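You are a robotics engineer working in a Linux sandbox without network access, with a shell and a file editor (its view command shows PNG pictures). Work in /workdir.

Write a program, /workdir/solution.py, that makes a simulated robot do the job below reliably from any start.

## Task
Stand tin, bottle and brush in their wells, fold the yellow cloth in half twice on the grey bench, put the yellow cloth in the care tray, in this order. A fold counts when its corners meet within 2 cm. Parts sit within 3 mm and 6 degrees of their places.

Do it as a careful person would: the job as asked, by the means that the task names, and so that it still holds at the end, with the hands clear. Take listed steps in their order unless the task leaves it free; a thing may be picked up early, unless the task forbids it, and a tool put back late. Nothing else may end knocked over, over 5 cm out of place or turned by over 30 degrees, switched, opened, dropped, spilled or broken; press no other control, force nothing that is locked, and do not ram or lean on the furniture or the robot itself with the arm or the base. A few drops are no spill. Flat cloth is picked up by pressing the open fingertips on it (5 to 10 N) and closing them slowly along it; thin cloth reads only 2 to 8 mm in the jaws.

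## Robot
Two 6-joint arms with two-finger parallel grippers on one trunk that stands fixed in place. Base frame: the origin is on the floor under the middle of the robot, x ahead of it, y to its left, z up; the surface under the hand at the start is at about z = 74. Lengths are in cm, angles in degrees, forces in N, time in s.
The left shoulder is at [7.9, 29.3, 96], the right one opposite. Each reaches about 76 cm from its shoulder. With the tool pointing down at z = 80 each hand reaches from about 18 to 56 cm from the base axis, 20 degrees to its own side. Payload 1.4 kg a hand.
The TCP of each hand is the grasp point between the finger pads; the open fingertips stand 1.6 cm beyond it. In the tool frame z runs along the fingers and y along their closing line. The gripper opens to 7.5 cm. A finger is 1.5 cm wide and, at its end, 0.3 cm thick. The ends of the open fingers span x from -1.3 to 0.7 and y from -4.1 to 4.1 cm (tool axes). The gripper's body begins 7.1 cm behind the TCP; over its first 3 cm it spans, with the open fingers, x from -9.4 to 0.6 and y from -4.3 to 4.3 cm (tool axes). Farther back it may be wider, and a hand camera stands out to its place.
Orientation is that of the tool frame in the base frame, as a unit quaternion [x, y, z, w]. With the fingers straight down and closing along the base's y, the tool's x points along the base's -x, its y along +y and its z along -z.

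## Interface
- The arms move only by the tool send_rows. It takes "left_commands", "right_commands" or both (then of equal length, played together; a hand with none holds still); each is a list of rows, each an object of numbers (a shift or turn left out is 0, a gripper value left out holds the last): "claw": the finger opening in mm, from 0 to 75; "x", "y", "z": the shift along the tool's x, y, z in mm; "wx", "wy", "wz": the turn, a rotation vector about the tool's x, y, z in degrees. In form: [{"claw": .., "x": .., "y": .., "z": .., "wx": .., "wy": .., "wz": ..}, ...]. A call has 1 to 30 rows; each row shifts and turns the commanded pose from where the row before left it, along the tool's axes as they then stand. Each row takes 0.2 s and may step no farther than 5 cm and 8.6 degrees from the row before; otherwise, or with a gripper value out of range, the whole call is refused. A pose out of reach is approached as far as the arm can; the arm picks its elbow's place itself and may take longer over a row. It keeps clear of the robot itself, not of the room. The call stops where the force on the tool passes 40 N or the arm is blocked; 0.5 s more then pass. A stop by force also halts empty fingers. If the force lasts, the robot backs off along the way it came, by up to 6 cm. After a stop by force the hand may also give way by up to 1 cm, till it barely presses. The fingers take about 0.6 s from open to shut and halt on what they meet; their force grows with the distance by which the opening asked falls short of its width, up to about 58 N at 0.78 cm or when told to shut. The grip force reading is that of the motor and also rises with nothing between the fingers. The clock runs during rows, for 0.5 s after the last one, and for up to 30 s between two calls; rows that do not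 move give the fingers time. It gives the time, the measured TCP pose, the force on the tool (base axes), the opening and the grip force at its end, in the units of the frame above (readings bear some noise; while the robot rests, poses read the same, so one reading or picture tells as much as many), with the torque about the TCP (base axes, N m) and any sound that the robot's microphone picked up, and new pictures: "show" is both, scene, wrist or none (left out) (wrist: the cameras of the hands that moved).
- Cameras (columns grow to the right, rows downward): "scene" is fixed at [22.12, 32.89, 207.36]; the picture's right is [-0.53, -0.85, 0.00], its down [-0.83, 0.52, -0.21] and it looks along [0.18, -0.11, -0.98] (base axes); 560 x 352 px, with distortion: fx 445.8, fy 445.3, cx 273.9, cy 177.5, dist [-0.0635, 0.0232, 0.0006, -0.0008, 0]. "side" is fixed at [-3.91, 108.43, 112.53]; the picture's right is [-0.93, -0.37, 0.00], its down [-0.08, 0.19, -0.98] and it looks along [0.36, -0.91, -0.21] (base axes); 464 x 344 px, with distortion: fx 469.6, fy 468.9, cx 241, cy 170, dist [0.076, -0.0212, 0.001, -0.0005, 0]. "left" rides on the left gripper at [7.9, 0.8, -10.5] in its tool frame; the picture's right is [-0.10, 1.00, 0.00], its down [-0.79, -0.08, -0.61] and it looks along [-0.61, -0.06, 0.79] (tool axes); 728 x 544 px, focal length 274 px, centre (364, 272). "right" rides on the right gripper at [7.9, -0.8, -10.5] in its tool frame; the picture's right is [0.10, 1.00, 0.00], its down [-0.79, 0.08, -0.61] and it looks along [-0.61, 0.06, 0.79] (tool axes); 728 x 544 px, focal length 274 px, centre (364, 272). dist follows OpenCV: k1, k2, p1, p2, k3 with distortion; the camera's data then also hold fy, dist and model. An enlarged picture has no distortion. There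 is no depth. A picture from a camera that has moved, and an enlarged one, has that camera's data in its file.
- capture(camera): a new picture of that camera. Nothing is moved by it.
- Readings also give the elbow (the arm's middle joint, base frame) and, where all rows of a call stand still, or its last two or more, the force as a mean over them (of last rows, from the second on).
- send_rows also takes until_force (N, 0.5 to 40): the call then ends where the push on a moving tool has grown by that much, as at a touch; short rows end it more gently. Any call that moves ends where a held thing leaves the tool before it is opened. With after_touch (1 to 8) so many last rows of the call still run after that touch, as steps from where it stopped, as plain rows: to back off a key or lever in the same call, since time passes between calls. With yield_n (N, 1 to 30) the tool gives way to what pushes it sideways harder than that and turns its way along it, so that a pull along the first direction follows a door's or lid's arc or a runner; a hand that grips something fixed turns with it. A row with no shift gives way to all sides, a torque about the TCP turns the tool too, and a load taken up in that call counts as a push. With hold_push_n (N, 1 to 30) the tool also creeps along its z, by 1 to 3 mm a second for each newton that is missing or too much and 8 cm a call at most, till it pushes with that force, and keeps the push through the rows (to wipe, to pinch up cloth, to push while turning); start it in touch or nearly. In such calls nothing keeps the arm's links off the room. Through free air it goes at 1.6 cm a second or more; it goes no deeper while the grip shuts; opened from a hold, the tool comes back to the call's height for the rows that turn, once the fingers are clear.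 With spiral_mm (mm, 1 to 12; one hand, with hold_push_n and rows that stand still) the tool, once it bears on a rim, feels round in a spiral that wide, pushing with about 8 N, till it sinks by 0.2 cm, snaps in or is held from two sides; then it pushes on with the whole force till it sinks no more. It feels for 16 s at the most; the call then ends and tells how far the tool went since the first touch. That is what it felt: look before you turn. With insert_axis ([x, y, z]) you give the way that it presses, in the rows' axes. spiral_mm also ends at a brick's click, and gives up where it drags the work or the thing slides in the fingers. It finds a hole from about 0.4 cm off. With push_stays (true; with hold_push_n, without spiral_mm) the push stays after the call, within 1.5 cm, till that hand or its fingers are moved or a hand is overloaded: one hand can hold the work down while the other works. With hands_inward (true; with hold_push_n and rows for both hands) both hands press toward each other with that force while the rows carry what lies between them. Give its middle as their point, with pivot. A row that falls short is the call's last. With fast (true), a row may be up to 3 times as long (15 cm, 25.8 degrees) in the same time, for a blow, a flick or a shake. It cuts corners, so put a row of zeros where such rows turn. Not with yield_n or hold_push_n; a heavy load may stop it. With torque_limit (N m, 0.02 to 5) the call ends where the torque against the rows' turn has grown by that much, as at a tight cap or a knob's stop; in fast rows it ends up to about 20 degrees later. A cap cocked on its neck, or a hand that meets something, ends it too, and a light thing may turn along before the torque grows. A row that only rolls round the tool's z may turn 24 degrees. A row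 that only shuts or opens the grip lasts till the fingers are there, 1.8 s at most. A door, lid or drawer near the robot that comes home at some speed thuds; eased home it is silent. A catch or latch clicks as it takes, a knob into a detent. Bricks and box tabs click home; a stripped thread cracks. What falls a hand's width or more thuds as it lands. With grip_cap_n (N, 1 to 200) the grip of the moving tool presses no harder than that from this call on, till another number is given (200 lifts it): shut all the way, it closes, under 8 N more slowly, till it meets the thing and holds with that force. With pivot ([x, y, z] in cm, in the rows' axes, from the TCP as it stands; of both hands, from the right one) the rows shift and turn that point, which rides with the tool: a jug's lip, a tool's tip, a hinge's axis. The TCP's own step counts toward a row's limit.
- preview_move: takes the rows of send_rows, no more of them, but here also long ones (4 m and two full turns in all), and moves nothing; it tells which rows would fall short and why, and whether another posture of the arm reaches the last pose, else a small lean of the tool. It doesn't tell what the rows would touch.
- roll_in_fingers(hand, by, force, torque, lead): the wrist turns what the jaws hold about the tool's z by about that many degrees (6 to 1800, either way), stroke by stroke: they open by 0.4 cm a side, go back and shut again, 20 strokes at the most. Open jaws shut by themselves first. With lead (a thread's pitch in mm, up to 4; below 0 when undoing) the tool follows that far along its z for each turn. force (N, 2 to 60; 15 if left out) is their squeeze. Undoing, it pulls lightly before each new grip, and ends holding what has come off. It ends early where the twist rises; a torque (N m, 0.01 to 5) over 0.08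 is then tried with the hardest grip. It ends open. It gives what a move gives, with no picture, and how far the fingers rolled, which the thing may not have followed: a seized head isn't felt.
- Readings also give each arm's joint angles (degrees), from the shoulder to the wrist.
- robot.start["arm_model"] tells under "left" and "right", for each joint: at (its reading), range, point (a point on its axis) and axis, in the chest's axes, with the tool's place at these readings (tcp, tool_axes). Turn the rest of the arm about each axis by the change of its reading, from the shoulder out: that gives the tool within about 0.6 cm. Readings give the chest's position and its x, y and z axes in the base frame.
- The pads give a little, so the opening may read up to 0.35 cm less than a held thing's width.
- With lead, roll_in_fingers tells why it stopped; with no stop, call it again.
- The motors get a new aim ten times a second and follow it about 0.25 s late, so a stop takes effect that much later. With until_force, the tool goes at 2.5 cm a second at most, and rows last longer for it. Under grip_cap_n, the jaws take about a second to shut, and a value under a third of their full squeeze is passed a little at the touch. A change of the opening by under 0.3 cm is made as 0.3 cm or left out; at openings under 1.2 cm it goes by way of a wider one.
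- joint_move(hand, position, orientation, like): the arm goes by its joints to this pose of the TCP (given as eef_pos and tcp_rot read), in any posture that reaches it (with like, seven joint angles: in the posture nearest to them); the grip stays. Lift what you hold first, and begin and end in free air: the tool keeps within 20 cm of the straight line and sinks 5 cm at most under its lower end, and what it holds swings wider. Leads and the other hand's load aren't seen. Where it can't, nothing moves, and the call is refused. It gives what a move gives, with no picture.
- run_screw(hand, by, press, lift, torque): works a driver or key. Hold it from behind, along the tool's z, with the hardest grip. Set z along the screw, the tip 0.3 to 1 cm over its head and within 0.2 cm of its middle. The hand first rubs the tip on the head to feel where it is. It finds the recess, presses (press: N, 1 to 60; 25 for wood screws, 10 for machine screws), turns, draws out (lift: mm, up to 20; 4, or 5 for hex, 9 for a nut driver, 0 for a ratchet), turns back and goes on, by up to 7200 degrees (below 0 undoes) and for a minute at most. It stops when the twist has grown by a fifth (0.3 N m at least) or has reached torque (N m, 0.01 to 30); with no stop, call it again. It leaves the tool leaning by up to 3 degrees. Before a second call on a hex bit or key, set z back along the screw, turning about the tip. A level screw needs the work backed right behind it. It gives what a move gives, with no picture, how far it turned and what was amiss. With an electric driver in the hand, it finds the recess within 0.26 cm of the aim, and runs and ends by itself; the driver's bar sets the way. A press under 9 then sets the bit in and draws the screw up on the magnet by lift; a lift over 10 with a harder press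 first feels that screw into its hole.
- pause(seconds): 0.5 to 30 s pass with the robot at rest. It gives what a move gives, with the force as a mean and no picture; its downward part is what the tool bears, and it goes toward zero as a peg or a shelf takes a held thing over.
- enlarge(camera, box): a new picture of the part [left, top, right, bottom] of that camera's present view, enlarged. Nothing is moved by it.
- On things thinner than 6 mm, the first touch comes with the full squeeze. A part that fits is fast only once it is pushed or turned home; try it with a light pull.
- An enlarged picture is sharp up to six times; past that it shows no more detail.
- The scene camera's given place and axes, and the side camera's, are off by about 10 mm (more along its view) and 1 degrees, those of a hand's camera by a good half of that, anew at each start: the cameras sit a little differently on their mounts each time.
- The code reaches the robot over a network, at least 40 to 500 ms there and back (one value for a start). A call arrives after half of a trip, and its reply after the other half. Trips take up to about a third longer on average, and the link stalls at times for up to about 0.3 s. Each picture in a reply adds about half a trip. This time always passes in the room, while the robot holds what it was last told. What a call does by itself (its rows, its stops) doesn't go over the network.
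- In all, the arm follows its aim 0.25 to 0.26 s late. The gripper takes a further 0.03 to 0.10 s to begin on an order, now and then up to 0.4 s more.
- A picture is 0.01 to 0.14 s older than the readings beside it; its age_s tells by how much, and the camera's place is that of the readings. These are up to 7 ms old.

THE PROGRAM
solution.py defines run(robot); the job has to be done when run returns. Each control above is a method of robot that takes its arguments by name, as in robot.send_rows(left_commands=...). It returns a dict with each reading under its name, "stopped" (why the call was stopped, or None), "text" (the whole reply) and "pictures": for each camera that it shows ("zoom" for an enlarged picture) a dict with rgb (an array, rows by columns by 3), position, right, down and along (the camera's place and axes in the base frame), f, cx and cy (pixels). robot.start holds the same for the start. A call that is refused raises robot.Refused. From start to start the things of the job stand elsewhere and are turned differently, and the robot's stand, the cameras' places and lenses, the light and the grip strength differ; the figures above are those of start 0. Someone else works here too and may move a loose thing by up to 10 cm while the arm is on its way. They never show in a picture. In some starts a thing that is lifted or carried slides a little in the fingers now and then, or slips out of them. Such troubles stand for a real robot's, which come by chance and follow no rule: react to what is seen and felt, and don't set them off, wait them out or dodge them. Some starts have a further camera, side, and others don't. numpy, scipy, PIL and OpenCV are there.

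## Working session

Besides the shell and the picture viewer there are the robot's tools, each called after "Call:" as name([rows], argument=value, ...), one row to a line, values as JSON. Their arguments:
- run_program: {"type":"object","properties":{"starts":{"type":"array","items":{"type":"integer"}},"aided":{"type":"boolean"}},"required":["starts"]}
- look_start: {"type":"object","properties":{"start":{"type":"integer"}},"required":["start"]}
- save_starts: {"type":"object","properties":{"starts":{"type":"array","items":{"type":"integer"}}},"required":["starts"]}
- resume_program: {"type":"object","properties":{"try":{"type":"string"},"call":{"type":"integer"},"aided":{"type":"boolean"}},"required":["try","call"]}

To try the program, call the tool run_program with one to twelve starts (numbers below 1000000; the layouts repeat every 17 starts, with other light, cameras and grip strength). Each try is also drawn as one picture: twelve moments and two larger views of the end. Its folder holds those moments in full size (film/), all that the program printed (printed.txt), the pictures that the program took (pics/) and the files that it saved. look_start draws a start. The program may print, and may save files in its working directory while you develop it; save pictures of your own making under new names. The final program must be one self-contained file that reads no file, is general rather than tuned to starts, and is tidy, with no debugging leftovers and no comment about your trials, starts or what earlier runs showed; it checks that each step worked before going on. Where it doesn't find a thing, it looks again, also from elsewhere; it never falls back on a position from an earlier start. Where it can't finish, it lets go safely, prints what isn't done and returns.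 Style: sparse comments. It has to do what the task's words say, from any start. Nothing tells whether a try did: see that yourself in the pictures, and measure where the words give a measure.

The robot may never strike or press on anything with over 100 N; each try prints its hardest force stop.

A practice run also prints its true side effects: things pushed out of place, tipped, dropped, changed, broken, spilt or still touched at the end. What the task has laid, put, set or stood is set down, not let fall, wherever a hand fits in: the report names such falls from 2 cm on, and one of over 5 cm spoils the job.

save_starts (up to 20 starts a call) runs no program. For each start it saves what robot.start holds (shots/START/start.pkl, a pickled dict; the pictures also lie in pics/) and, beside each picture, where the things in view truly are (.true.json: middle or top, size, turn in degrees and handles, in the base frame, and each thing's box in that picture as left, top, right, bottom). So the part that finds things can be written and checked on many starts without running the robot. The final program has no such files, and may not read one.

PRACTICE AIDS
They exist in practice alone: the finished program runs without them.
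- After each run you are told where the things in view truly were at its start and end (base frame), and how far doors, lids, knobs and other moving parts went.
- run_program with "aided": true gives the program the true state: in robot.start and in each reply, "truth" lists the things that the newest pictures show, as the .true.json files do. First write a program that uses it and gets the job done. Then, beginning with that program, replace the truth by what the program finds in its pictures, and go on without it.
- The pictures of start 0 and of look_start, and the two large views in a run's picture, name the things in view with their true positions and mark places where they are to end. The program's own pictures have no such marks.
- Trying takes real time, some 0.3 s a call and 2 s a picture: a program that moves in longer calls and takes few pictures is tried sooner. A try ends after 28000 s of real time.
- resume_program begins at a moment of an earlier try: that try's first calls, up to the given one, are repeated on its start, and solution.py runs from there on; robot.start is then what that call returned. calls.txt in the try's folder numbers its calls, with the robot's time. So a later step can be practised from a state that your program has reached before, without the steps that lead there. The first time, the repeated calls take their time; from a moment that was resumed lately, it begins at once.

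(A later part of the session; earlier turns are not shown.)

```bash
cd /workdir && cat src/j_job.py src/d_arm.py src/c_tray.py; cat dev/z1.py dev/z3.py dev/z4.py dev/cd2.py dev/st.py
```

```text
# ---------------------------------------------------------------- the job

STEPS = ["stand the tin in its well", "stand the bottle in its well", "stand the brush in its well",
         "fold the cloth once", "fold the cloth a second time", "put the cloth in the tray"]


def work(rig):
    """Does the steps in their order, and yields after each."""
    locate_tray(rig)
    for arm in rig.arms:
        survey(rig, arm)
    for part in rig.parts:
        stand_in_well(rig, part)
        yield
    rise_clear(rig, rig.right)
    park(rig, rig.right)
    corner = free_corner(rig)
    strip = fold_once(rig, corner + [7.5, 19, 0])
    yield
    stack = fold_again(rig, strip, corner + [3, 11.5, 0])
    yield
    lay_in_tray(rig, stack, corner + [13, 12, 0])
    if not is_in_tray(rig):
        raise Unfinished("the cloth does not lie within the tray")
    yield


def withdraw(rig):
    """Sets down whatever a hand still holds, and takes the hands clear."""
    for arm in rig.arms:
        if arm.squeezing and arm.opening > CLOTH_HELD:
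            point = on_bench(tip_of(arm.pose))
            point[1] = min(point[1], 30)
            height = tip_of(arm.pose)[2] - BENCH
            rig.move({arm: [carried(arm, arm.pose[:3, :3], point + z * UP) for z in (height, 1.2)]}, step=0.5, until_force=8)
            rig.grip([arm], [arm.opening + 1.5] * 4)
        if tip_of(arm.pose)[2] < BENCH + SAFE_HEIGHT:
            rig.move({arm: [raised(arm, arm.pose, SAFE_HEIGHT + 2)]}, step=1.2)
        park(rig, arm)


def run(robot):
    rig, done = Rig(robot), 0
    try:
        for _ in work(rig):
            done += 1
    except (Unfinished, robot.Refused) as reason:
        print("Not done: %s (%s)." % (", ".join(STEPS[done:]), reason))
    else:
        print("All steps are done.")
    try:
        withdraw(rig)
    except (Unfinished, robot.Refused) as reason:
        print("The hands could not be taken clear (%s)." % reason)
# ---------------------------------------------------------------- the arms

FINGERTIP = np.array([0.1, 0.0, 1.6])
FINGER_BACK = np.array([[0.65, 0.31, 1.3], [0.64, 0.74, -1.1], [0.65, 2.355, -5.0]])
FINGER_FRONT = np.array([[-0.74, 0, 1.3], [-1.98, 0, -0.2], [-3.12, 0, -2.2], [-4.03, 0, -3.6]])
FINGER_END = np.array([[0.64, 0.1, 1.6], [0.64, 0.2, 1.6]])
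MOUNT_DOUBT = np.array([0.5, 0.5, 0.5, 0.35, 0.35, 0.9])


def tip_pose(point, rotation):
    """The tool pose that puts the middle of the fingertips at this point."""
    return frame(rotation, np.asarray(point) - rotation @ FINGERTIP)


def tip_of(pose):
    return apply(pose, FINGERTIP)


def finger_edges(opening):
    model = []
    for side in (-1, 1):
        mirror = np.array([1, side, 1])
        for line, outward, count in ((FINGER_BACK, (0, 1, 0), 9), (FINGER_FRONT, (0, -1, 0), 4), (FINGER_END, UP, 4)):
            line = (line + [0, opening / 2, 0]) * mirror
            for start, end in zip(line, line[1:]):
                points = np.linspace(start, end, count + 2)[1:-1]
                model.append(edges(points, unit(end - start), outward * mirror, (0.15, 0.15, 0.15)))
    return np.concatenate(model)


def hand_blocks(opening):
    """Convex pieces that cover the gripper, in the tool's frame."""
    blocks = [np.array([[x, y, z] for x in (-9.5, 0.9) for y in (-6.3, 6.3) for z in (-5.4, -14)])]
    tip = [[0.85, -0.15, 1.8], [0.85, 0.5, 1.8], [-0.8, -0.15, 1.8], [-0.8, 0.5, 1.8]]
    waist = [[0.85, -0.15, -1.1], [0.85, 0.95, -1.1], [-2.8, -0.15, -1.1], [-2.8, 0.95, -1.1]]
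    root = [[0.85, -0.15, -6.0], [0.85, 3.0, -6.0], [-6.2, -0.15, -6.0], [-6.2, 3.0, -6.0]]
    for piece in (tip + waist, waist + root):
        blocks += [(np.array(piece) + [0, opening / 2, 0]) * [1, side, 1] for side in (-1, 1)]
    return blocks


@functools.lru_cache(None)
def hand_points(opening):
    """Points on the fingers, the body and the camera, in the tool's frame."""
    lines = [[[10, -3, -9.5], [10, 2, -9.5], [7, 2, -9.5], [7, -3, -9.5], [10, -3, -9.5]],
             [[-9.4, -4.3, -7.1], [-9.4, 4.3, -7.1], [0.6, 4.3, -7.1], [0.6, -4.3, -7.1], [-9.4, -4.3, -7.1]]]
    finger = np.array([[0.65, 2.4, -5], [0.65, 0.75, -1.1], [0.7, 0.35, 1.6], [-0.8, 0.35, 1.6], [-2, 0.4, -0.1], [-6.2, 2, -6]])
    lines += [(finger + [0, opening / 2, 0]) * [1, side, 1] for side in (-1, 1)]
    lines += [[[-9.4, y, -10], [0.6, y, -10]] for y in (-6.3, 6.3)]
    return np.concatenate([np.linspace(start, end, int(norm(end - start)) + 2)
                           for line in map(np.array, lines) for start, end in zip(line, line[1:])])


class Arm:
    """One arm's geometry, and how its true pose differs from the pose that it reads."""

    # Joint offsets, the base's turn and shift, and the camera's turn and shift on its mount.
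    USUAL = np.r_[np.zeros(6), 0.1, -0.7, 0.1, 0, 0, -0.2, np.zeros(6)]
    DOUBT = np.r_[0.5, 0.6, 0.6, 4.0, 2.0, 3.0, 0.25, 0.6, 1.5, 3.0, 3.0, 0.6]
    PLAY = np.array([0.15, 0.15, 0.15, 0.2, 0.2, 0.2])
    SAG = np.array([0, 0, 0, 0.07, 0.1, 0])
    # How far each joint stays behind its aim by friction.
    LAG = np.array([0.15, 1.1, 0.65, 0.55, 0.65, 0.5])

    def __init__(self, name, start):
        self.name, self.side = name, 1.0 if name == "left" else -1.0
        self.foot = np.array(start["arm_model"][name]["point"][0]) + start["chest position"]
        self.shoulder_height = start["arm_model"][name]["point"][1][2] + start["chest position"][2]
        self.update(start)
        self.restart(self.read)
        self.mount = inverse(self.read) @ stated_pose(start["pictures"][name])
        self.errors = self.USUAL.copy()
        self.mount_guess, self.mount_weight = np.zeros(6), np.diag(1 / MOUNT_DOUBT)
        self.sightings = []

    def update(self, reply):
        self.read = frame(Rotation.from_quat(reply[self.name + "_tcp_rot"]).as_matrix(), reply[self.name + "_eef_pos"])
        self.opening = reply[self.name + "_grip_width"]
        self.squeezing = reply[self.name + "_gripper_force"] > 10
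        self.force = np.array(reply[self.name + "_ft_force"])

    def restart(self, read):
        """Takes the robot's aim to be this pose. The goal is where the reading is meant to be."""
        self.aim, self.goal, self.lead = read, read, np.zeros(6)

    def joints(self, pose):
        """The six joints' angles, axes and places for a tool pose as read."""
        wrist, along = apply(pose, [-4.43, 0, -16.6]), pose[:3, 2]
        swing = bearing(wrist - self.foot)
        ahead, across = np.r_[heading(swing), 0], np.r_[heading(swing + 90), 0]
        nose = unit(np.cross(along, across))
        knuckle = wrist + 7.4 * np.cross(nose, across)
        shoulder = np.r_[self.foot[:2] + 2.0 * ahead[:2], self.shoulder_height]
        out, up = (knuckle - shoulder) @ ahead, knuckle[2] - shoulder[2]
        bend = np.arccos(np.clip((out ** 2 + up ** 2 - 26.4 ** 2 - 25.22 ** 2) / (2 * 26.4 * 25.22), -1, 1))
        lift = np.arctan2(out, up) - np.arctan2(25.22 * np.sin(bend), 26.4 + 25.22 * np.cos(bend))
        elbow = shoulder + 26.4 * (np.sin(lift) * ahead + np.cos(lift) * UP)
        pitch = np.arctan2(-nose[2], nose @ ahead) + np.pi - lift - bend
        roll = np.arctan2(-pose[:3, 0] @ np.cross(nose, along), -pose[:3, 0] @ nose)
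        angles = np.degrees([np.radians(swing), lift, bend, pitch, np.arcsin(along @ across), roll])
        angles += [0, 0, 13.76, -13.76, 0, 0]
        return angles, [UP, across, across, across, nose, -along], [self.foot, shoulder, elbow, knuckle, wrist, wrist]

    def angles(self, pose):
        return self.joints(pose)[0]

    def turned(self, pose, angles, sag=np.zeros(6)):
        """The pose after the joints have turned by these angles, and given way to the hand's weight."""
        _, axes, places = self.joints(pose)
        weight, total = apply(pose, [-4.2, 0, -12.5]), np.eye(4)
        for axis, place, angle, give in zip(axes, places, angles, sag):
            lever = weight - place
            total = total @ about(place, np.r_[axis * (angle + give * (lever[0] * axis[1] - lever[1] * axis[0])), 0, 0, 0])
        return total @ pose

    def as_true(self, read, errors):
        return about(self.foot, errors[6:12]) @ self.turned(read, errors[:6], self.SAG)

    @property
    def pose(self):
        return self.as_true(self.read, self.errors)

    @property
    def camera_on_tool(self):
        return self.mount @ about(np.zeros(3), self.errors[12:])

    def as_read(self, pose):
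        read = pose
        for _ in range(3):
            read = read @ inverse(self.as_true(read, self.errors)) @ pose
        return frame(nearest_rotation(read[:3, :3]), read[:3, 3])

    def reaches(self, pose, margin=1.0):
        swing, lift, bend, pitch, yaw, roll = self.angles(self.as_read(pose))
        return (22 + 14 * margin < bend < 174 - 6 * margin and abs(pitch) < 87 - 5 * margin
                and abs(roll) < 116 - 8 * margin and abs(yaw) < 60 and lift > -40 and abs(swing) < 100)

    def aim_for(self, pose):
        """The aim that brings the tool on to this true pose, each joint being led against its friction."""
        read = self.as_read(pose)
        self.lead = np.clip(self.lead + 4 * (self.angles(read) - self.angles(self.goal)), -self.LAG, self.LAG)
        self.goal = read
        return self.turned(read, self.lead)

    def corrected_aim(self):
        """The aim that takes out what each joint still misses of the goal."""
        miss = self.angles(self.goal) - self.angles(self.read)
        way = np.sign(miss)
        lead = way * np.clip(way * (self.lead + miss), 0.6 * self.LAG, self.LAG + 1.0)
        self.lead = np.where(np.abs(miss) > 0.1, lead, self.lead)
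        return self.turned(self.goal, self.lead)

    def miss(self):
        """How far the tool is from its goal, in cm and in degrees."""
        change = change_of(self.read[:3, 3], self.goal @ inverse(self.read))
        return norm(change[3:]), norm(change[:3])

    def row_to(self, aim):
        step = inverse(self.aim) @ aim
        share = min(1.0, 4.9 / max(norm(step[:3, 3]), 1e-9), 8.5 / max(norm(turn_vector(step[:3, :3])), 1e-9))
        step = between(np.eye(4), step, share)
        self.aim = self.aim @ step
        values = np.r_[10 * step[:3, 3], turn_vector(step[:3, :3])]
        return dict(zip(("x", "y", "z", "wx", "wy", "wz"), values.round(4).tolist()))

    def arc_to(self, pose):
        """The path to a pose along which all joints turn evenly."""
        angles = self.angles(self.as_read(pose)) - self.angles(self.goal)
        return [self.as_true(self.turned(self.goal, share * angles), self.errors) for share in (0.2, 0.4, 0.6, 0.8)] + [pose]

    def toward(self, place):
        return bearing(np.asarray(place)[:2] - self.foot[:2])

    def fit_fingers(self, view, opening):
        """Finds the camera's place on its mount from the outline of the fingers."""
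        view.pose = np.eye(4)
        model, pivot = finger_edges(opening), self.mount[:3, 3]
        fits = []
        for x, y, z in np.mgrid[-0.5:0.6:0.5, -0.5:0.6:0.5, -1.4:1.5:1.4].reshape(3, -1).T:
            guess = inverse(self.mount @ frame(place=[x, y, z]))
            fits.append(Fit(view, guess, lambda eye: model, [0.6] * 3 + [1.0] * 3, (14, 9, 6, 4, 3, 3), pivot))
        best = max(fits, key=lambda fit: fit.hits)
        if best.share < 0.6:
            return False
        self.mount_guess = change_of(np.zeros(3), inverse(self.mount) @ inverse(best.pose))
        self.mount_weight = np.diag(1 / np.array([0.2, 0.3, 0.3, 0.06, 0.06, 0.08]))
        self.calibrate()
        return True

    def add_sighting(self, read, camera, fit, guess, pivot):
        """Notes where a fit of the tray puts the camera at this reading."""
        _, axes, places = self.joints(read)
        to_tray = inverse(guess)
        play = np.array([change_of(pivot, to_tray @ about(place, np.r_[axis * angle, 0, 0, 0]) @ guess)
                         for axis, place, angle in zip(axes, places, self.PLAY)])
        spread = np.linalg.inv(fit.information + 1e-3 * np.eye(6)) + play.T @ play + 0.03 ** 2 * np.eye(6)
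        self.sightings.append((read, camera, guess, pivot, np.linalg.cholesky(np.linalg.inv(spread)).T))
        self.calibrate()

    def calibrate(self):
        def misses(errors):
            on_tool = self.mount @ about(np.zeros(3), errors[12:])
            out = [(errors - self.USUAL)[:12] / self.DOUBT, self.mount_weight @ (errors[12:] - self.mount_guess)]
            for read, camera, tray, pivot, weight in self.sightings[:6] + self.sightings[6:][-6:]:
                expected = self.as_true(read, errors) @ on_tool
                out.append(weight @ change_of(pivot, inverse(tray) @ expected @ inverse(camera) @ tray))
            return np.concatenate(out)

        self.errors = least_squares(misses, self.errors, loss="soft_l1", f_scale=2.5, max_nfev=4).x


def stated_pose(picture):
    axes = np.array([picture["right"], picture["down"], picture["along"]], float).T
    return frame(nearest_rotation(axes), picture["position"])


# ---------------------------------------------------------------- the tray

TRAY_HALF, TRAY_TOP, TRAY_FLOOR, WELL_WALL, DIVIDER = (10.5, 18.0), 2.4, 0.6, 0.49, -3.3
TIN_WELL, BOTTLE_WELL, BRUSH_WELL, CLOTH_BAY = (5.71, -10.53), (-4.0, -14.03), (-4.0, -7.41), (0.0, 7.2)
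TO_BROWN, TO_PALE = (1.0, -1.0, 0.0), (-0.25, 0.35, 0.35)


def rim_edges(eye):
    return wall_outline(rectangle(TRAY_HALF, 0.8), 0, TRAY_TOP, eye, TO_PALE)


def tray_edges(eye):
    model = [rim_edges(eye)]
    for outside in (0, 1):
        wall = outside * WELL_WALL
        for (points, normals), top in ((circle(2.89 + wall, 40, TIN_WELL), 1.33),
                                       (circle(1.68 + wall, 28, BOTTLE_WELL), 1.5),
                                       (rectangle((4.62 + wall, 1.72 + wall), 0.6, BRUSH_WELL), 1.3)):
            model.append(wall_outline((points, normals * (2 * outside - 1)), TRAY_FLOOR, top, eye, TO_BROWN))
    return np.concatenate(model)


def beyond_tray(tray, places):
    """How far places lie outside the tray's outline."""
    return (np.abs((places[..., :2] - tray[:2, 3]) @ tray[:2, :2]) - TRAY_HALF).max(-1)


def tray_pattern():
    """Points on and around the tray, with the weights of brown and of green at each."""
    grid = np.mgrid[-12.5:12.6:1.0, -20.5:20.6:1.0].reshape(2, -1).T
    inside = (np.abs(grid) < TRAY_HALF).all(1)
    rims = np.concatenate([circle(3.15, 20, TIN_WELL)[0], circle(1.95, 12, BOTTLE_WELL)[0],
                           rectangle((4.85, 1.95), 1.0, BRUSH_WELL)[0]])
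    points = np.r_[np.c_[grid, np.full(len(grid), 1.5)], np.c_[rims, np.full(len(rims), 1.3)]]
    return (points, np.r_[np.where(inside, 1.0, -3.0), np.zeros(len(rims))],
            np.r_[np.zeros(len(grid)), np.full(len(rims), 2.0)])


def tray_merit(view):
    """A function that tells how well a pose of the tray suits the colours in the view."""
    points, brown_weight, green_weight = tray_pattern()
    brown, green = is_brown(view.rgb), is_green(view.rgb)

    def merit(pose):
        pixels = view.pixels(points, pose)
        seen = view.shows(pixels)
        column, row = np.rint(pixels[seen]).astype(int).T
        return brown_weight[seen] @ brown[row, column] + green_weight[seen] @ green[row, column]

    return merit


def align_tray(view, guess, pivot, doubt):
    """A rough pose of the tray, by a narrowing search around the guess."""
    merit, best = tray_merit(view), np.zeros(6)
    scatter = np.random.default_rng(0).normal(size=(5, 400, 6)) * doubt
    for scale, changes in zip((1.0, 0.6, 0.35, 0.2, 0.12), scatter):
        best = max(best + scale * np.r_[np.zeros((1, 6)), changes],
                   key=lambda change: merit(guess @ about(pivot, change)) - 2 * norm(change / doubt) ** 2)
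    return guess @ about(pivot, best)


def search_tray(view):
    """The tray's rough pose, from a view of the whole bench."""
    plan = Plan(view, (15, -65), (85, 45), BENCH + 1.5, 0.5)
    brown = (is_brown(plan.rgb) & plan.seen).astype(np.float32)
    grid = np.moveaxis(np.mgrid[-24:24.1:0.5, -24:24.1:0.5], 0, -1)
    poses = []
    for yaw in range(-90, 90, 3):
        beyond = (np.abs(grid @ turn([0, 0, yaw])[:2, :2]) - TRAY_HALF).max(-1)
        pattern = np.where(beyond < 0, 1, np.where(beyond < 2.5, -2, 0)).astype(np.float32)
        match = cv2.filter2D(brown, -1, pattern, borderType=cv2.BORDER_CONSTANT)
        place = plan.place(*np.unravel_index(match.argmax(), match.shape))
        poses += [flat(*place, yaw), flat(*place, yaw + 180)]
    return max(poses, key=tray_merit(view))


import sys,re,glob,json,pickle,zlib,base64
import numpy as np
from PIL import Image
src=''.join(open(f).read() for f in sorted(glob.glob('src/*.py'))); exec(src)
np.set_printoptions(precision=1,suppress=True,linewidth=200)
def state(d,name):
    s=pickle.loads(zlib.decompress(base64.b64decode(open(d+'/'+name+'.state').read())))
    arms=[Arm.__new__(Arm),Arm.__new__(Arm)]
    for a,v in zip(arms,s['arms']): a.__dict__.update(v)
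    return arms,s
def view_of(f,arm,opening):
    p=json.load(open(f[:-4]+'.json')); p['rgb']=np.array(Image.open(f).convert('RGB'))
    arm.read=stated_pose(p)@inverse(arm.mount); arm.opening=opening
    v=View(p,arm.pose@arm.camera_on_tool)
    for b in hand_blocks(opening): v.hide(b,arm.pose)
    return v
def shots(d,tag):
    n=0; hit=[]
    for l in open(d+'/dbg.txt'):
        if re.match(r'  #\d+ (capture|enlarge)',l): n+=1
        if l.startswith(tag): hit.append(n)
    return [f for f in sorted(glob.glob(d+'/pics/*.png')) if not f.split('/')[-1].startswith('000')],hit
if __name__=='__main__':
  for d in sorted(glob.glob('runs/075_start*')):
    (L,R),s=state(d,'strip'); fs,hit=shots(d,'TAKE_END'); h=hit[-1]
    _,ts=shots(d,'TURN_STRIP')
    k=ts[0]
    v=view_of(fs[k],L,0.0); sh=Sheet(cloth_outline(v,0.4),12)
    c=sh.corners
    print(d[-3:],'len %.1f wid %.1f far-end %.1f near-end %.1f dir %.0f'%(sh.length,sh.width,norm(c[2]-c[3]),norm(c[0]-c[1]),bearing(sh.far)),fs[k][-12:], 'edge dir %.0f'%(bearing(c[3]-c[2])-90), c[3][:2],c[2][:2])
    for f in fs[h:h+2]:
        v=view_of(f,L,0.4); o=cloth_outline(v); way=sh.far; across=-sh.right
        tip=tip_of(L.pose)
        ahead=o[(o-tip)@way>2]
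        r=ahead[(ahead@unit(way-across)).argmax()]
        r2=cloth_corner(v,r,unit(way-across),3)
        l=ahead[(ahead@unit(way+across)).argmax()]
        l2=cloth_corner(v,l,unit(way+across),3)
        side=fit_side(o,r+1*across,r+14*across,3.5)
        e=side[1]; w=np.cross(e,UP)
        print('     ',r2 is not None,l2 is not None,r[:2],l[:2],'edge %.0f'%(bearing(e)-90),'l-r: along e %.1f, off line %.1f; r off line %.1f'%((l-r)@e,(l-side[0])@w,(r-side[0])@w),'dir lr %.0f'%(bearing(l-r)-90))
from z1 import *
run=sys.argv[1]
for d in sorted(glob.glob('runs/%s_start*'%run)):
    try: (L,R),s=state(d,'strip'); _,s2=state(d,'stack')
    except Exception: continue
    fs,hit=shots(d,'TAKE_END'); h=hit[-1]
    _,ts=shots(d,'TURN_STRIP')
    sh=Sheet(cloth_outline(view_of(fs[ts[0]],L,0.0),0.4),12)
    place=s['extra']['place']; way=sh.far
    tipx=(sh.corners[0]+7.2*sh.right+2*way)[0]
    corner=sh.corners[3]-(max(tipx-max(place[0]-10.5,21),0)/way[0]+1)*way
    out=[]
    for f in fs[h:h+2]:
        v=view_of(f,L,0.4); r=far_end(v,corner,way,sh.width/2+1.3)
        if r: corner,way=r
        seen=cloth_corner(v,corner,unit(way+np.cross(UP,way)),3) is not None
        out+=[seen,corner[:2],round(bearing(way))]
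    C=apply(s2['rig']['TW'],s2['truth']['yellow cloth']['own_corners'])[s2['rig']['o']]
    M=turn([0,0,-bearing(way)])
    print(d[-3:],'strip dir %.0f'%bearing(sh.far),*out,'| rel. to estimate: LB',(M@(C[3]-corner))[:2],'LT',(M@(C[0]-corner))[:2],'RT',(M@(C[1]-corner))[:2],'RB',(M@(C[2]-corner))[:2])
    print('     ',[l.strip()[9:] for l in open(d+'/dbg.txt') if l.startswith('TAKE_END')])
from z1 import *
rows=[]
for run in sys.argv[1:]:
  for d in sorted(glob.glob('runs/%s_start*'%run)):
    try: (L,R),s=state(d,'strip')
    except Exception: continue
    fs,hit=shots(d,'TAKE_END'); h=hit[-1]
    _,ts=shots(d,'TURN_STRIP')
    sh=Sheet(cloth_outline(view_of(fs[ts[0]],L,0.0),0.4),12)
    place=s['extra']['place']; way=sh.far
    tipx=(sh.corners[0]+7.2*sh.right+2*way)[0]
    corner=sh.corners[3]-(max(tipx-max(place[0]-10.5,21),0)/way[0]+1)*way
    for f in fs[h:h+2]:
        v=view_of(f,L,0.4); r=far_end(v,corner,way,sh.width/2+1.3)
        if r: corner,way=r
    across=np.cross(UP,way)
    o=cloth_outline(v,0.5)-corner; a,l=o@way,o@across
    m=(l>-3.5)
    k=(-a+0.6*l)[m].argmax() if m.any() else None
    side=fit_side(cloth_outline(v),corner-12*way,corner-1*way,2.5)
    ro=cloth_outline(v); rr=cloth_corner(v,corner-16*across,unit(way-across),4)
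    rs=None if rr is None else fit_side(ro,rr-7*way,rr-0.7*way,2.0)
    crease=None if k is None else fit_side(cloth_outline(v,0.6),corner+a[m][k]*way-1*across,corner+a[m][k]*way-12*across,2.5)
    tip=tip_of(L.pose)-corner
    line=[x for x in open(d+'/dbg.txt') if x.startswith('FOLD_OVER')][-1]
    n=np.array([float(x) for x in re.findall(r'-?\d+\.\d',line)][:9]).reshape(3,3)
    T=(n[1]+n[2])/2-n[0]/2
    print(run,d[-3:],'Lleft %.1f'%norm(sh.corners[3]-sh.corners[0]),'crease end',None if k is None else np.array([a[m][k],l[m][k]]),'tip',np.array([tip@way,tip@across]),
      'left side %s'%(None if side is None else round(bearing(side[1])-bearing(way))),'right side %s'%(None if rs is None else round(bearing(rs[1])-bearing(way))),'crease %s'%(None if crease is None else round(bearing(crease[1])+90-bearing(way))),'T-B',T[:2])
import numpy as np, itertools, sys
def show(D):
  for k,(m,c) in D.items():
    c=np.array(c); a=np.arctan2(*((c[0]+c[3])[:2]/2-m)[::-1])-np.radians(45); u=np.array([np.cos(a),np.sin(a)]); v=np.array([-u[1],u[0]])
    d={(i,j):np.linalg.norm(c[i]-c[j]) for i,j in itertools.combinations(range(4),2)}
    top=((c[1]+c[2])/2-(c[0]+c[3])/2)[:2]; f=lambda w:'(%.1f %.1f)'%(w[:2]@u,w[:2]@v)
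    print(k,'max %.2f'%max(d.values()),'flat %.2f'%max(np.linalg.norm((c[i]-c[j])[:2]) for i,j in d),'top-bot',f(top),'LT-LB',f(c[0]-c[3]),'RT-RB',f(c[1]-c[2]),'dir %.0f'%np.degrees(a))
if __name__=='__main__': show({
132:([42.3,-12.1],[[35.7,-3.7,74.8],[36.2,-4.1,76.0],[36.5,-5.4,75.7],[35.6,-4.2,74.7]]),
133:([52.7,-12.9],[[44.1,-8.0,74.8],[44.9,-4.8,74.7],[45.3,-5.7,74.9],[44.7,-8.6,74.7]]),
134:([53.7,-10.5],[[49.5,-2.0,75.4],[49.2,-1.5,76.9],[48.6,-2.0,76.3],[49.7,-1.9,75.3]]),
135:([57.2,-22.0],[[50.3,-14.7,74.8],[50.0,-15.0,75.3],[49.6,-15.1,75.6],[49.7,-14.8,74.7]]),
136:([45.4,-9.3],[[37.8,-2.7,74.8],[37.8,-2.6,75.6],[37.7,-3.3,75.7],[37.7,-2.9,74.7]]),
137:([55.8,-18.0],[[47.7,-12.5,76.6],[48.2,-11.0,76.0],[48.4,-12.2,76.1],[47.7,-12.9,76.1]]),
138:([52.0,-12.6],[[45.3,-5.2,74.9],[44.9,-5.6,75.5],[44.3,-6.3,75.7],[45.4,-5.3,74.7]]),
139:([57.1,-16.7],[[50.0,-9.4,74.8],[49.8,-9.9,75.4],[49.8,-10.4,75.6],[48.7,-9.9,74.8]]),
140:([58.2,-16.2],[[52.1,-7.9,74.8],[52.3,-7.6,75.7],[52.7,-8.3,75.7],[51.7,-8.4,74.7]]),
141:([57.7,-16.4],[[51.4,-8.3,74.9],[53.0,-7.1,75.6],[52.6,-8.2,75.6],[51.2,-8.6,74.8]]),
142:([52.6,-6.9],[[44.7,-0.3,74.8],[44.9,-0.8,75.6],[45.0,-1.8,75.6],[44.1,-0.6,74.7]]),
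143:([57.3,-17.4],[[50.3,-10.3,74.9],[49.9,-10.5,75.3],[50.0,-10.8,75.6],[49.2,-10.6,74.7]])})
import re,glob,sys,numpy as np
np.set_printoptions(precision=2,suppress=True,linewidth=200)
rows=[]
for d in sorted(glob.glob('runs/%s_start*'%sys.argv[1])):
    r={}
    for l in open(d+'/dbg.txt'):
        m=re.match(r"(FOLD_OVER|FOLD_AGAIN|TURN_STACK|TAKE_TIP|IS_IN_TRAY) .*'LT', (\[.*?\]), 'RT', (\[.*?\]), 'RB', (\[.*?\]).*dir (-?\d+)",l)
        if m: r[m[1]]=np.array([eval(m[k]) for k in (2,3,4)]); r[m[1]+'d']=int(m[5])
    f=lambda a:((a[1]+a[2])/2-a[0]/2)[:2]
    v=[f(r[k]) for k in ('FOLD_OVER','FOLD_AGAIN','TURN_STACK','TAKE_TIP','IS_IN_TRAY')]
    rows.append(v); print(d[-3:],*v,[r[k+'d'] for k in ('FOLD_AGAIN','TURN_STACK','TAKE_TIP','IS_IN_TRAY')])
a=np.array(rows); print('mean',*a.mean(0)); print('sd',*a.std(0)); dd=np.diff(a,axis=1); print('dmean',*dd.mean(0)); print('dsd',*dd.std(0))
```

```bash
cd /workdir && cat src/e_rig.py; ls runs/078_start133 runs/078_start133/pics; head -30 runs/078_start133/calls.txt; cat runs/078_start133/pics/000_left.json
```

```text
# ---------------------------------------------------------------- moving and looking

OUT_OF_REACH, LOST_HOLD = "out of reach", "left the tool"


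class Rig:
    """The robot, moved along paths of true poses."""

    def __init__(self, robot):
        self.robot = robot
        self.arms = self.left, self.right = Arm("left", robot.start), Arm("right", robot.start)
        self.tray = self.overhead = None
        self.parts = make_parts()

    def note(self, reply):
        for arm in self.arms:
            arm.update(reply)

    def play(self, aims, openings=None, **options):
        """Sends the arms through their aims and openings, row by row. Returns why it stopped, or None."""
        for first in range(0, len(next(iter(aims.values()))), 30):
            commands = {}
            for arm, poses in aims.items():
                rows = [arm.row_to(pose) for pose in poses[first:first + 30]]
                for row, opening in zip(rows, (openings or {}).get(arm, [])[first:]):
                    row["claw"] = round(min(10 * float(opening), 75.0), 2)
                commands[arm.name + "_commands"] = rows
            reply = self.robot.send_rows(**commands, **options)
            self.note(reply)
            stopped = reply["stopped"] or (OUT_OF_REACH if OUT_OF_REACH in reply["text"] else None)
            if stopped:
                for arm in aims:
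                    arm.restart(arm.read)
                return stopped
        return None

    def move(self, paths, step=3.0, rest=3, opening=None, tries=3, **options):
        """Moves the arms in step along straight lines through their lists of poses, going on after a harmless stop."""
        rows = {arm: [arm.as_true(arm.goal, arm.errors)] for arm in paths}
        for poses in zip(*paths.values()):
            changes = [inverse(rows[arm][-1]) @ pose for arm, pose in zip(paths, poses)]
            count = max(max(norm(c[:3, 3]) / step, norm(turn_vector(c[:3, :3])) / 6.5) for c in changes)
            for arm, pose in zip(paths, poses):
                rows[arm] += [between(rows[arm][-1], pose, share) for share in np.linspace(0, 1, int(count) + 2)[1:]]
        passed = 0
        for _ in range(tries):
            rows = {arm: poses[passed + 1:] or poses[-1:] for arm, poses in rows.items()}
            aims = {arm: [arm.aim_for(pose) for pose in poses + poses[-1:] * rest] for arm, poses in rows.items()}
            stopped = self.play(aims, None if opening is None else dict.fromkeys(paths, [opening]), **options)
            if not stopped or not (OUT_OF_REACH in stopped or LOST_HOLD in stopped):
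                break
            passed = 1 + np.argmin(sum(np.linalg.norm(np.array(poses)[:, :3, 3] - arm.pose[:3, 3], axis=1)
                                       for arm, poses in rows.items()))
        return stopped

    def settle(self, arms, near=0.15, level=0.35, tries=4):
        """Brings the tools to their goals, to so many cm and degrees."""
        for _ in range(tries):
            off = [arm for arm in arms if (np.array(arm.miss()) > (near, level)).any()]
            if not off or self.play({arm: [arm.corrected_aim()] * 3 for arm in off}):
                break

    def grip(self, arms, openings, **options):
        """Sets the fingers to these openings, one after the other."""
        return self.play({arm: [arm.aim] * len(openings) for arm in arms}, {arm: openings for arm in arms}, **options)

    def jump(self, arm, pose):
        """Goes through free air by the joints, which also makes the robot's aim known."""
        read = arm.as_read(pose)
        swing, lift, bend, pitch, yaw, roll = arm.angles(read)
        like = [-arm.side * swing, lift, 0.0, bend, pitch, 90 + arm.side * yaw, arm.side * roll]
        try:
            self.note(self.robot.joint_move(hand=arm.name, position=read[:3, 3].tolist(), like=[float(a) for a in like],
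                                            orientation=Rotation.from_matrix(read[:3, :3]).as_quat().tolist()))
        except self.robot.Refused:
            self.move({arm: arm.arc_to(pose)}, step=4.0)
            return
        arm.restart(read)
        self.play({arm: [read] * 2})

    def look(self, arm):
        view = View(self.robot.capture(camera=arm.name)["pictures"][arm.name], arm.pose @ arm.camera_on_tool)
        for block in hand_blocks(arm.opening):
            view.hide(block, arm.pose)
        return view

    def overview(self, middle, half):
        """An enlarged view, from the scene camera, of the bench around a place."""
        picture, pose = self.overhead
        whole = View(picture, pose)
        around = whole.pixels(middle + half * np.c_[heading(np.arange(0, 360, 30)).T, np.zeros(12)])
        box = np.r_[np.clip(around.min(0), 0, whole.size - 20), np.clip(around.max(0), 20, whole.size)]
        return View(self.robot.enlarge(camera="scene", box=[int(v) for v in box])["pictures"]["zoom"], pose)

    def sight_tray(self, arm, view):
        """Calibrates the arm on the tray in this view, and corrects the view's pose."""
        eye = apply(inverse(self.tray), view.pose[:3, 3])
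        doubt = np.array([4.0, 4.0, 4.0, 2.5, 2.5, 1.2]) / (1 + len(arm.sightings[:5]))
        guess = self.tray if len(arm.sightings) > 4 else align_tray(view, self.tray, eye, doubt)
        fit = Fit(view, guess, tray_edges, [2, 2, 2, 1, 1, 1], (12, 8, 5, 3, 3), eye)
        if fit.hits < 120 or fit.share < 0.45:
            return False
        view.pose = self.tray @ inverse(fit.pose) @ view.pose
        arm.add_sighting(arm.read, view.pose, fit, self.tray, eye)
        return True


def within_reach(arm, place, yaw, lean, roll=0.0):
    """The pose nearest to this one that the arm reaches, by leaning more or else staying short."""
    inward = unit(np.r_[arm.foot[:2] - place[:2], 0])
    for short in np.arange(0, 40, 2.0):
        for extra in np.arange(0, max(36 - lean, 1), 5.0):
            pose = frame(pointing(yaw, lean + extra) @ turn([roll, 0, 0]), place + short * inward)
            if arm.reaches(pose):
                return pose
    raise Unfinished("no pose within the %s arm's reach" % arm.name)


def carried(arm, rotation, point):
    """The pose with the fingertips at this point that leans least from this rotation to be in reach."""
    axis = np.r_[heading(arm.toward(point) + 90), 0]
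    for margin in (1.0, 0.2):
        for lean in sorted(np.arange(-20, 51, 2.5), key=lambda lean: abs(lean - 0.1)):
            pose = tip_pose(point, turn(-lean * axis) @ rotation)
            if arm.reaches(pose, margin):
                return pose
    raise Unfinished("a place is out of the %s arm's reach" % arm.name)


def park(rig, arm):
    swing = 70 if arm is rig.left else -35
    pose = frame(pointing(swing, 10), np.r_[arm.foot[:2] + 23 * heading(swing), BENCH + 22])
    if norm(arm.pose[:3, 3] - pose[:3, 3]) > 4:
        rig.jump(arm, pose)


def locate_tray(rig):
    for attempt in range(3):
        picture = rig.robot.capture(camera="scene")["pictures"]["scene"]
        matrix = np.array([[picture["f"], 0, picture["cx"]], [0, picture.get("fy", picture["f"]), picture["cy"]], [0, 0, 1]])
        square = np.array([matrix[0], [0, picture["f"], picture["cy"]], matrix[2]])
        straight = cv2.undistort(np.asarray(picture["rgb"]), matrix, np.array(picture.get("dist", np.zeros(5))), None, square)
        view = View(dict(picture, rgb=straight), stated_pose(picture))
        fit = Fit(view, search_tray(view), tray_edges, [1, 1, 3, 1, 1, 1], (5, 4, 3, 2, 2))
        if fit.share > 0.3:
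            rig.tray = flat(*fit.pose[:2, 3], bearing(fit.pose[:3, 0]))
            rig.overhead = picture, rig.tray @ inverse(fit.pose) @ view.pose
            return
        for arm in rig.arms:
            park(rig, arm)
    raise Unfinished("the tray was not found")


def find_tray_again(rig):
    for arm in rig.arms:
        park(rig, arm)
    view = rig.overview(rig.tray[:3, 3], 35)
    fit = Fit(view, search_tray(view), rim_edges, [0.3, 0.3, 3, 1, 1, 0.2], (9, 6, 4, 3, 3))
    if fit.share < 0.4:
        raise Unfinished("the tray was not found")
    rig.tray = flat(*fit.pose[:2, 3], bearing(fit.pose[:3, 0]))


def tray_in(rig, view, model=tray_edges):
    """The tray's pose as a hand's camera sees it from close by, or None."""
    eye = apply(inverse(rig.tray), view.pose[:3, 3])

    def best_from(guess):
        starts = [guess @ flat(*step * axis, 0, 0) for axis in np.eye(2) for step in (-1.2, -0.6, 0.6, 1.2)] + [guess]
        return max((Fit(view, start, model, [0.7, 0.7, 1, 0.5, 0.5, 0.3], (12, 8, 5, 3, 3), eye) for start in starts),
                   key=lambda fit: fit.hits)

    fit = best_from(rig.tray)
    if fit.share < 0.75:
        guess = align_tray(view, rig.tray, np.zeros(3), np.array([0.2, 0.2, 4, 2, 2, 0.1]))
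        fit = max(fit, best_from(guess), key=lambda fit: fit.hits)
    if fit.hits < 40 or fit.share < 0.55:
        return None
    if norm((fit.pose - rig.tray)[:2, 3]) > 0.9:
        rig.tray = flat(*fit.pose[:2, 3], bearing(fit.pose[:3, 0]))
    return fit.pose


# Poses for calibration: the tool's place from the tray's middle, its yaw, lean and roll.
SURVEY = {
    "right": [(-8, -5, 20, 10, 25, 0), (-5, -12, 15, 65, 15, 8), (4, -6, 15, 5, 25, -8), (-6, 4, 15, -35, 20, 0),
              (-12, -8, 14, 15, 35, 0), (0, -6, 14, -10, 0, 0), (-4, -6, 17, 40, 30, -6), (-8, -2, 15, -15, 20, 8)],
    "left": [(-6, 8, 20, -55, 30, 0), (-12, 10, 14, -30, 35, 8), (2, 12, 14, -100, 25, -8), (-14, -2, 15, 0, 25, 0),
             (-2, 22, 12, -85, 30, 0), (-12, 16, 11, -10, 5, 0), (-6, 10, 16, -70, 30, 6), (-10, 6, 14, -20, 25, -6)],
}


def survey(rig, arm):
    """Calibrates an arm from pictures of the tray and of its own fingers."""
    park(rig, rig.left if arm is rig.right else rig.right)
    brightest = None
    for attempt in range(2):
        for x, y, height, yaw, lean, roll in SURVEY[arm.name]:
            rig.jump(arm, within_reach(arm, rig.tray[:3, 3] + [x, y, height], yaw, lean, roll))
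            view = rig.look(arm)
            rig.sight_tray(arm, view)
            brightest = view.rgb if brightest is None else np.maximum(brightest, view.rgb)
            if len(arm.sightings) == 6:
                break
        if len(arm.sightings) >= 4:
            break
        find_tray_again(rig)
    else:
        raise Unfinished("the %s arm could not be calibrated" % arm.name)
    view.rgb, view.hidden = brightest, np.zeros_like(view.hidden)
    arm.fit_fingers(view, arm.opening)


runs/078_start133:
calls.txt
film
film.png
pics
printed.txt
solution.py

runs/078_start133/pics:
000_left.json
000_left.png
000_right.json
000_right.png
000_scene.json
000_scene.png
000_side.json
000_side.png
001_scene.json
001_scene.png
007_left.json
007_left.png
010_left.json
010_left.png
014_left.json
014_left.png
017_left.json
017_left.png
021_left.json
021_left.png
024_left.json
024_left.png
030_right.json
030_right.png
034_right.json
034_right.png
037_right.json
037_right.png
041_right.json
041_right.png
044_right.json
044_right.png
048_right.json
048_right.png
051_right.json
051_right.png
057_right.json
057_right.png
061_right.json
061_right.png
063_right.json
063_right.png
067_right.json
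067_right.png
074_right.json
074_right.png
081_right.json
081_right.png
089_right.json
089_right.png
096_right.json
096_right.png
099_right.json
099_right.png
102_right.json
102_right.png
108_right.json
108_right.png
112_right.json
112_right.png
115_right.json
115_right.png
118_right.json
118_right.png
121_right.json
121_right.png
123_right.json
123_right.png
127_right.json
127_right.png
135_right.json
135_right.png
142_right.json
142_right.png
144_right.json
144_right.png
149_right.json
149_right.png
156_right.json
156_right.png
162_right.json
162_right.png
169_right.json
169_right.png
176_right.json
176_right.png
178_right.json
178_right.png
182_right.json
182_right.png
189_left.json
189_left.png
192_left.json
192_left.png
195_zoom.json
195_zoom.png
201_left.json
201_left.png
202_right.json
202_right.png
220_left.json
220_left.png
221_right.json
221_right.png
223_left.json
223_left.png
224_right.json
224_right.png
237_left.json
237_left.png
277_left.json
277_left.png
281_left.json
281_left.png
299_left.json
299_left.png
301_left.json
301_left.png
322_left.json
322_left.png
345_zoom.json
345_zoom.png
349_right.json
349_right.png
352_right.json
352_right.png
358_right.json
358_right.png
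385_right.json
385_right.png
1 0.1 s capture
2 1.9 s joint_move
3 2.9 s send_rows
4 4.2 s joint_move
5 5.3 s send_rows
6 5.4 s capture
7 6.9 s joint_move
8 7.9 s send_rows
9 8.1 s capture
10 9.8 s joint_move
11 10.8 s send_rows
12 10.9 s capture
13 12.9 s joint_move
14 13.9 s send_rows
15 14.0 s capture
16 16.0 s joint_move
17 17.0 s send_rows
18 17.1 s capture
19 18.9 s joint_move
20 20.0 s send_rows
21 20.1 s capture
22 22.9 s joint_move
23 23.9 s send_rows
24 25.1 s joint_move
25 26.1 s send_rows
26 26.2 s capture
27 27.8 s joint_move
28 28.8 s send_rows
29 28.9 s capture
30 30.5 s joint_move
{"position": [23.49, 11.75, 106.15], "right": [0.1097, 0.9939, -0.0119], "down": [0.7876, -0.0795, 0.6111], "along": [0.6065, -0.0764, -0.7915], "f": 274.0, "cx": 364.0, "cy": 272.0, "age_s": 0.019}
```

```bash
cd /workdir && python3 dev/st.py 076; python3 dev/st.py 075; cat src/b_pictures.py | sed -n 1,110p; nproc
```

```text
102 [0.2  0.35] [0.1 0.4] [0.05 0.4 ] [0.05 0.3 ] [-1.2  -0.15] [20, 83, 62, 73]
103 [1.  0.3] [1.  0.3] [0.9 0.5] [0.9 0.4] [ 0.6  -0.75] [29, 85, 87, 101]
104 [-1.65  1.75] [-1.7  1.8] [-1.85  1.8 ] [-1.95  1.5 ] [-2.05  0.8 ] [8, 79, 81, 79]
105 [0.8 0.6] [0.75 0.55] [0.75 0.6 ] [0.75 0.  ] [ 0.05 -0.9 ] [23, 85, 85, 100]
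106 [0.6  0.75] [0.6 0.8] [0.55 0.85] [0.45 0.7 ] [-0.1   0.15] [22, 84, 80, 88]
107 [0.65 0.85] [0.65 0.85] [0.65 0.9 ] [0.55 0.8 ] [-0.15  0.35] [23, 86, 86, 89]
108 [0.8 0.5] [0.75 0.55] [0.65 0.65] [0.6 0.6] [0.45 0.2 ] [16, 85, 85, 96]
109 [-0.85  1.1 ] [-0.7  1.2] [-0.8   1.15] [-1.    0.65] [-1.  -0.4] [17, 82, 91, 97]
110 [-0.7  1.2] [-0.7   1.15] [-0.75  1.25] [-0.8   1.05] [-0.95  0.65] [19, 84, 72, 77]
111 [-1.05  1.7 ] [-1.    1.65] [-1.15  1.7 ] [-1.25  1.8 ] [-1.4  1.3] [17, 78, 80, 87]
112 [-1.85  1.55] [-1.9  1.5] [-1.9  1.6] [-1.85  1.2 ] [-1.7   0.25] [12, 83, 82, 82]
113 [-0.45  1.4 ] [-0.35  1.5 ] [-0.35  1.6 ] [-0.6   1.25] [-1.1  0.6] [18, 83, 80, 82]
mean [-0.21  1.  ] [-0.21  1.02] [-0.27  1.08] [-0.35  0.85] [-0.71  0.18]
sd [0.97 0.5 ] [0.96 0.49] [0.97 0.48] [0.98 0.5 ] [0.82 0.62]
dmean [-0.    0.02] [-0.06  0.06] [-0.08 -0.23] [-0.37 -0.68]
dsd [0.07 0.06] [0.05 0.06] [0.08 0.2 ] [0.37 0.26]
102 [0.   0.45] [0.15 0.55] [0.1  0.55] [ 4.1  -2.15] [ -7.15 -23.2 ] [13, -1, 14, 40]
103 [0.15 1.9 ] [0.05 2.  ] [0.15 1.95] [-0.15  2.  ] [ 0.75 -0.05] [15, -6, -9, 3]
104 [-0.15 -0.55] [-0.2 -0.6] [-0.1  -0.55] [-0.5   0.05] [-0.05 -0.4 ] [16, 1, -5, -3]
105 [ 0.8  -1.85] [ 0.75 -1.65] [ 0.75 -1.6 ] [ 0.8  -1.25] [ 1.6 -1.5] [26, 5, -4, 11]
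106 [ 1.6 -6. ] [ 1.75 -5.85] [ 1.7  -5.85] [ 1.5 -6.7] [ -9.9 -25.7] [29, 19, 25, 90]
107 [ 1.3  -2.85] [ 1.3 -2.8] [ 1.35 -2.75] [ 1.75 -3.  ] [-13.55 -24.8 ] [26, 8, 16, 117]
108 [ 0.25 -0.55] [ 0.2  -0.45] [ 0.25 -0.5 ] [ 0.05 -0.4 ] [ 0.55 -0.7 ] [21, 0, -1, 11]
109 [0.6  0.35] [0.6  0.35] [0.65 0.45] [ 1.  -0.2] [ 2.1  -1.75] [25, 1, 3, 5]
110 [-0.35  0.45] [-0.4   0.45] [-0.35  0.5 ] [-0.45  0.7 ] [0.05 0.6 ] [18, -1, -2, 12]
111 [ 0.85 -1.7 ] [ 0.85 -1.65] [ 0.9 -1.6] [ 0.9  -1.45] [ 1.2 -1.7] [21, 3, 0, -5]
112 [ 1.1  -0.35] [ 1.1 -0.2] [ 1.15 -0.2 ] [ 0.75 -0.05] [ 1.   -0.25] [27, 3, 1, 6]
113 [ 0.4  -1.65] [ 0.5 -1.6] [ 0.5  -1.55] [ 1.3  -3.35] [ -9.9  -24.15] [26, 5, 19, 80]
mean [ 0.55 -1.03] [ 0.55 -0.95] [ 0.59 -0.93] [ 0.92 -1.32] [-2.77 -8.63]
sd [0.58 1.94] [0.61 1.92] [0.59 1.92] [1.19 2.19] [ 5.39 11.22]
dmean [0.01 0.08] [0.03 0.02] [ 0.33 -0.39] [-3.7  -7.32]
dsd [0.08 0.07] [0.05 0.04] [1.16 0.94] [6.16 9.47]
# ---------------------------------------------------------------- pictures

class View:
    """An undistorted picture, its colours scaled so that the bench is white, and its camera's pose."""

    def __init__(self, picture, pose):
        rgb = cv2.GaussianBlur(np.asarray(picture["rgb"], np.float32), (0, 0), 0.8)
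        self.rgb = rgb / self.white(rgb)
        self.focal, self.centre = picture["f"], np.array([picture["cx"], picture["cy"]])
        self.size = np.array(rgb.shape[1::-1])
        self.pose = pose
        self.hidden = np.zeros(rgb.shape[:2], np.uint8)

    @staticmethod
    def white(rgb):
        pixels = rgb[::4, ::4].reshape(-1, 3)
        pale = pixels[pixels.min(1) > 0.68 * pixels.max(1)]
        if len(pale) < 50:
            return np.float32(np.percentile(pixels, 90))
        level = pale.mean(1)
        return np.median(pale[level >= 0.7 * np.percentile(level, 97)], 0)

    def pixels(self, points, pose=None):
        """Where points lie in the picture; with a pose they are given in that frame."""
        to_camera = inverse(self.pose) if pose is None else inverse(self.pose) @ pose
        local = apply(to_camera, points)
        return local[..., :2] / np.maximum(local[..., 2:], 0.5) * self.focal + self.centre

    def on_level(self, pixels, z):
        pixels = np.asarray(pixels, float)
        rays = np.concatenate([(pixels - self.centre) / self.focal, np.ones(pixels.shape[:-1] + (1,))], -1)
        rays = rays @ self.pose[:3, :3].T
        return self.pose[:3, 3] + rays * (z - self.pose[2, 3]) / rays[..., 2:]

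    def shows(self, pixels):
        inside = ((pixels > 1) & (pixels < self.size - 2)).all(-1)
        index = np.clip(np.rint(pixels), 0, self.size - 1).astype(int)
        return inside & (self.hidden[index[..., 1], index[..., 0]] == 0)

    def colours(self, pixels):
        where = [pixels[..., 1], pixels[..., 0]]
        return np.stack([map_coordinates(self.rgb[..., k], where, order=1, mode="nearest") for k in range(3)], -1)

    def hide(self, points, pose):
        corners = np.clip(self.pixels(points, pose), -4000, 4000).astype(np.int32)
        cv2.fillConvexPoly(self.hidden, cv2.convexHull(corners), 1)


class Plan:
    """A view redrawn as seen from above; rows run along x and columns along y."""

    def __init__(self, view, low, high, z=BENCH, cell=0.2):
        self.low, self.cell = np.array(low, float), cell
        x, y = np.meshgrid(np.arange(low[0], high[0], cell), np.arange(low[1], high[1], cell), indexing="ij")
        self.places = np.stack([x, y], -1)
        pixels = view.pixels(np.stack([x, y, np.full_like(x, z)], -1))
        self.rgb, self.seen = view.colours(pixels), view.shows(pixels)

    def place(self, row, column):
        return self.low + self.cell * np.stack([row, column], -1)


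def is_brown(rgb):
    red, green, blue = np.moveaxis(rgb, -1, 0)
    return (red > 1.17 * green) & (blue > 0.62 * green) & (green < 0.75)


def is_green(rgb):
    red, green, _ = np.moveaxis(rgb, -1, 0)
    return (green > 1.2 * red) & (green < 0.8)


def is_yellow(rgb):
    red, green, blue = np.moveaxis(rgb, -1, 0)
    lit, shaded = (blue < 0.76 * green) & (red > 0.95 * green), (blue < 0.55 * green) & (red > 0.84 * green)
    return (lit | shaded) & (green - blue > 1.7 * (red - green)) & (green > 0.25)


def edges(points, along, outward, contrast):
    """Rows of edge points: place, direction, outward side, and how the colour rises outward."""
    parts = np.broadcast_arrays(*(np.asarray(a, float) for a in (points, along, outward, contrast)))
    return np.concatenate(parts, -1)


def find_edges(view, pose, model, reach):
    """Looks across each model edge for the nearest strong step in colour."""
    points, along, outward, contrast = np.split(model, 4, axis=1)
    pixels = view.pixels(points, pose)
    normal = unit(view.pixels(points + 0.01 * along, pose) - pixels)[:, ::-1] * [1, -1]
    normal *= np.sign(((view.pixels(points + 0.01 * outward, pose) - pixels) * normal).sum(1))[:, None]
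    steps = np.arange(-reach - 0.5, reach + 0.6, 0.5)
    line = pixels[:, None] + normal[:, None] * steps[None, :, None]
    slope = np.gradient(view.colours(line), axis=1) * 2
    signed = np.einsum("nsc,nc->ns", slope, contrast)
    strength = np.where(contrast.any(1)[:, None], signed, np.linalg.norm(slope, axis=2) / 2)
    peak = (strength[:, 1:-1] >= strength[:, :-2]) & (strength[:, 1:-1] >= strength[:, 2:])
    merit = np.where(peak & view.shows(line)[:, 1:-1], strength[:, 1:-1], 0) / (1 + (steps[1:-1] / reach) ** 2)
    rows, best = np.arange(len(points)), merit.argmax(1) + 1
    before, top, after = (strength[rows, best + k] for k in (-1, 0, 1))
    offset = steps[best] + np.clip(0.25 * (before - after) / np.minimum(before - 2 * top + after, -1e-9), -0.5, 0.5)
    seen = view.shows(pixels)
    return pixels + normal * offset[:, None], normal, seen & (merit.max(1) > 0) & (top > 0.015), seen


class Fit:
    """A model's pose, refined until its edges lie on those of the picture."""

    def __init__(self, view, guess, model_from, doubt, reaches, pivot=np.zeros(3)):
        """model_from(eye) gives the edges seen from that place in the model's frame. doubt is the
        guess's uncertainty, as a turn about the pivot and a shift, both in the model's frame."""
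2
```

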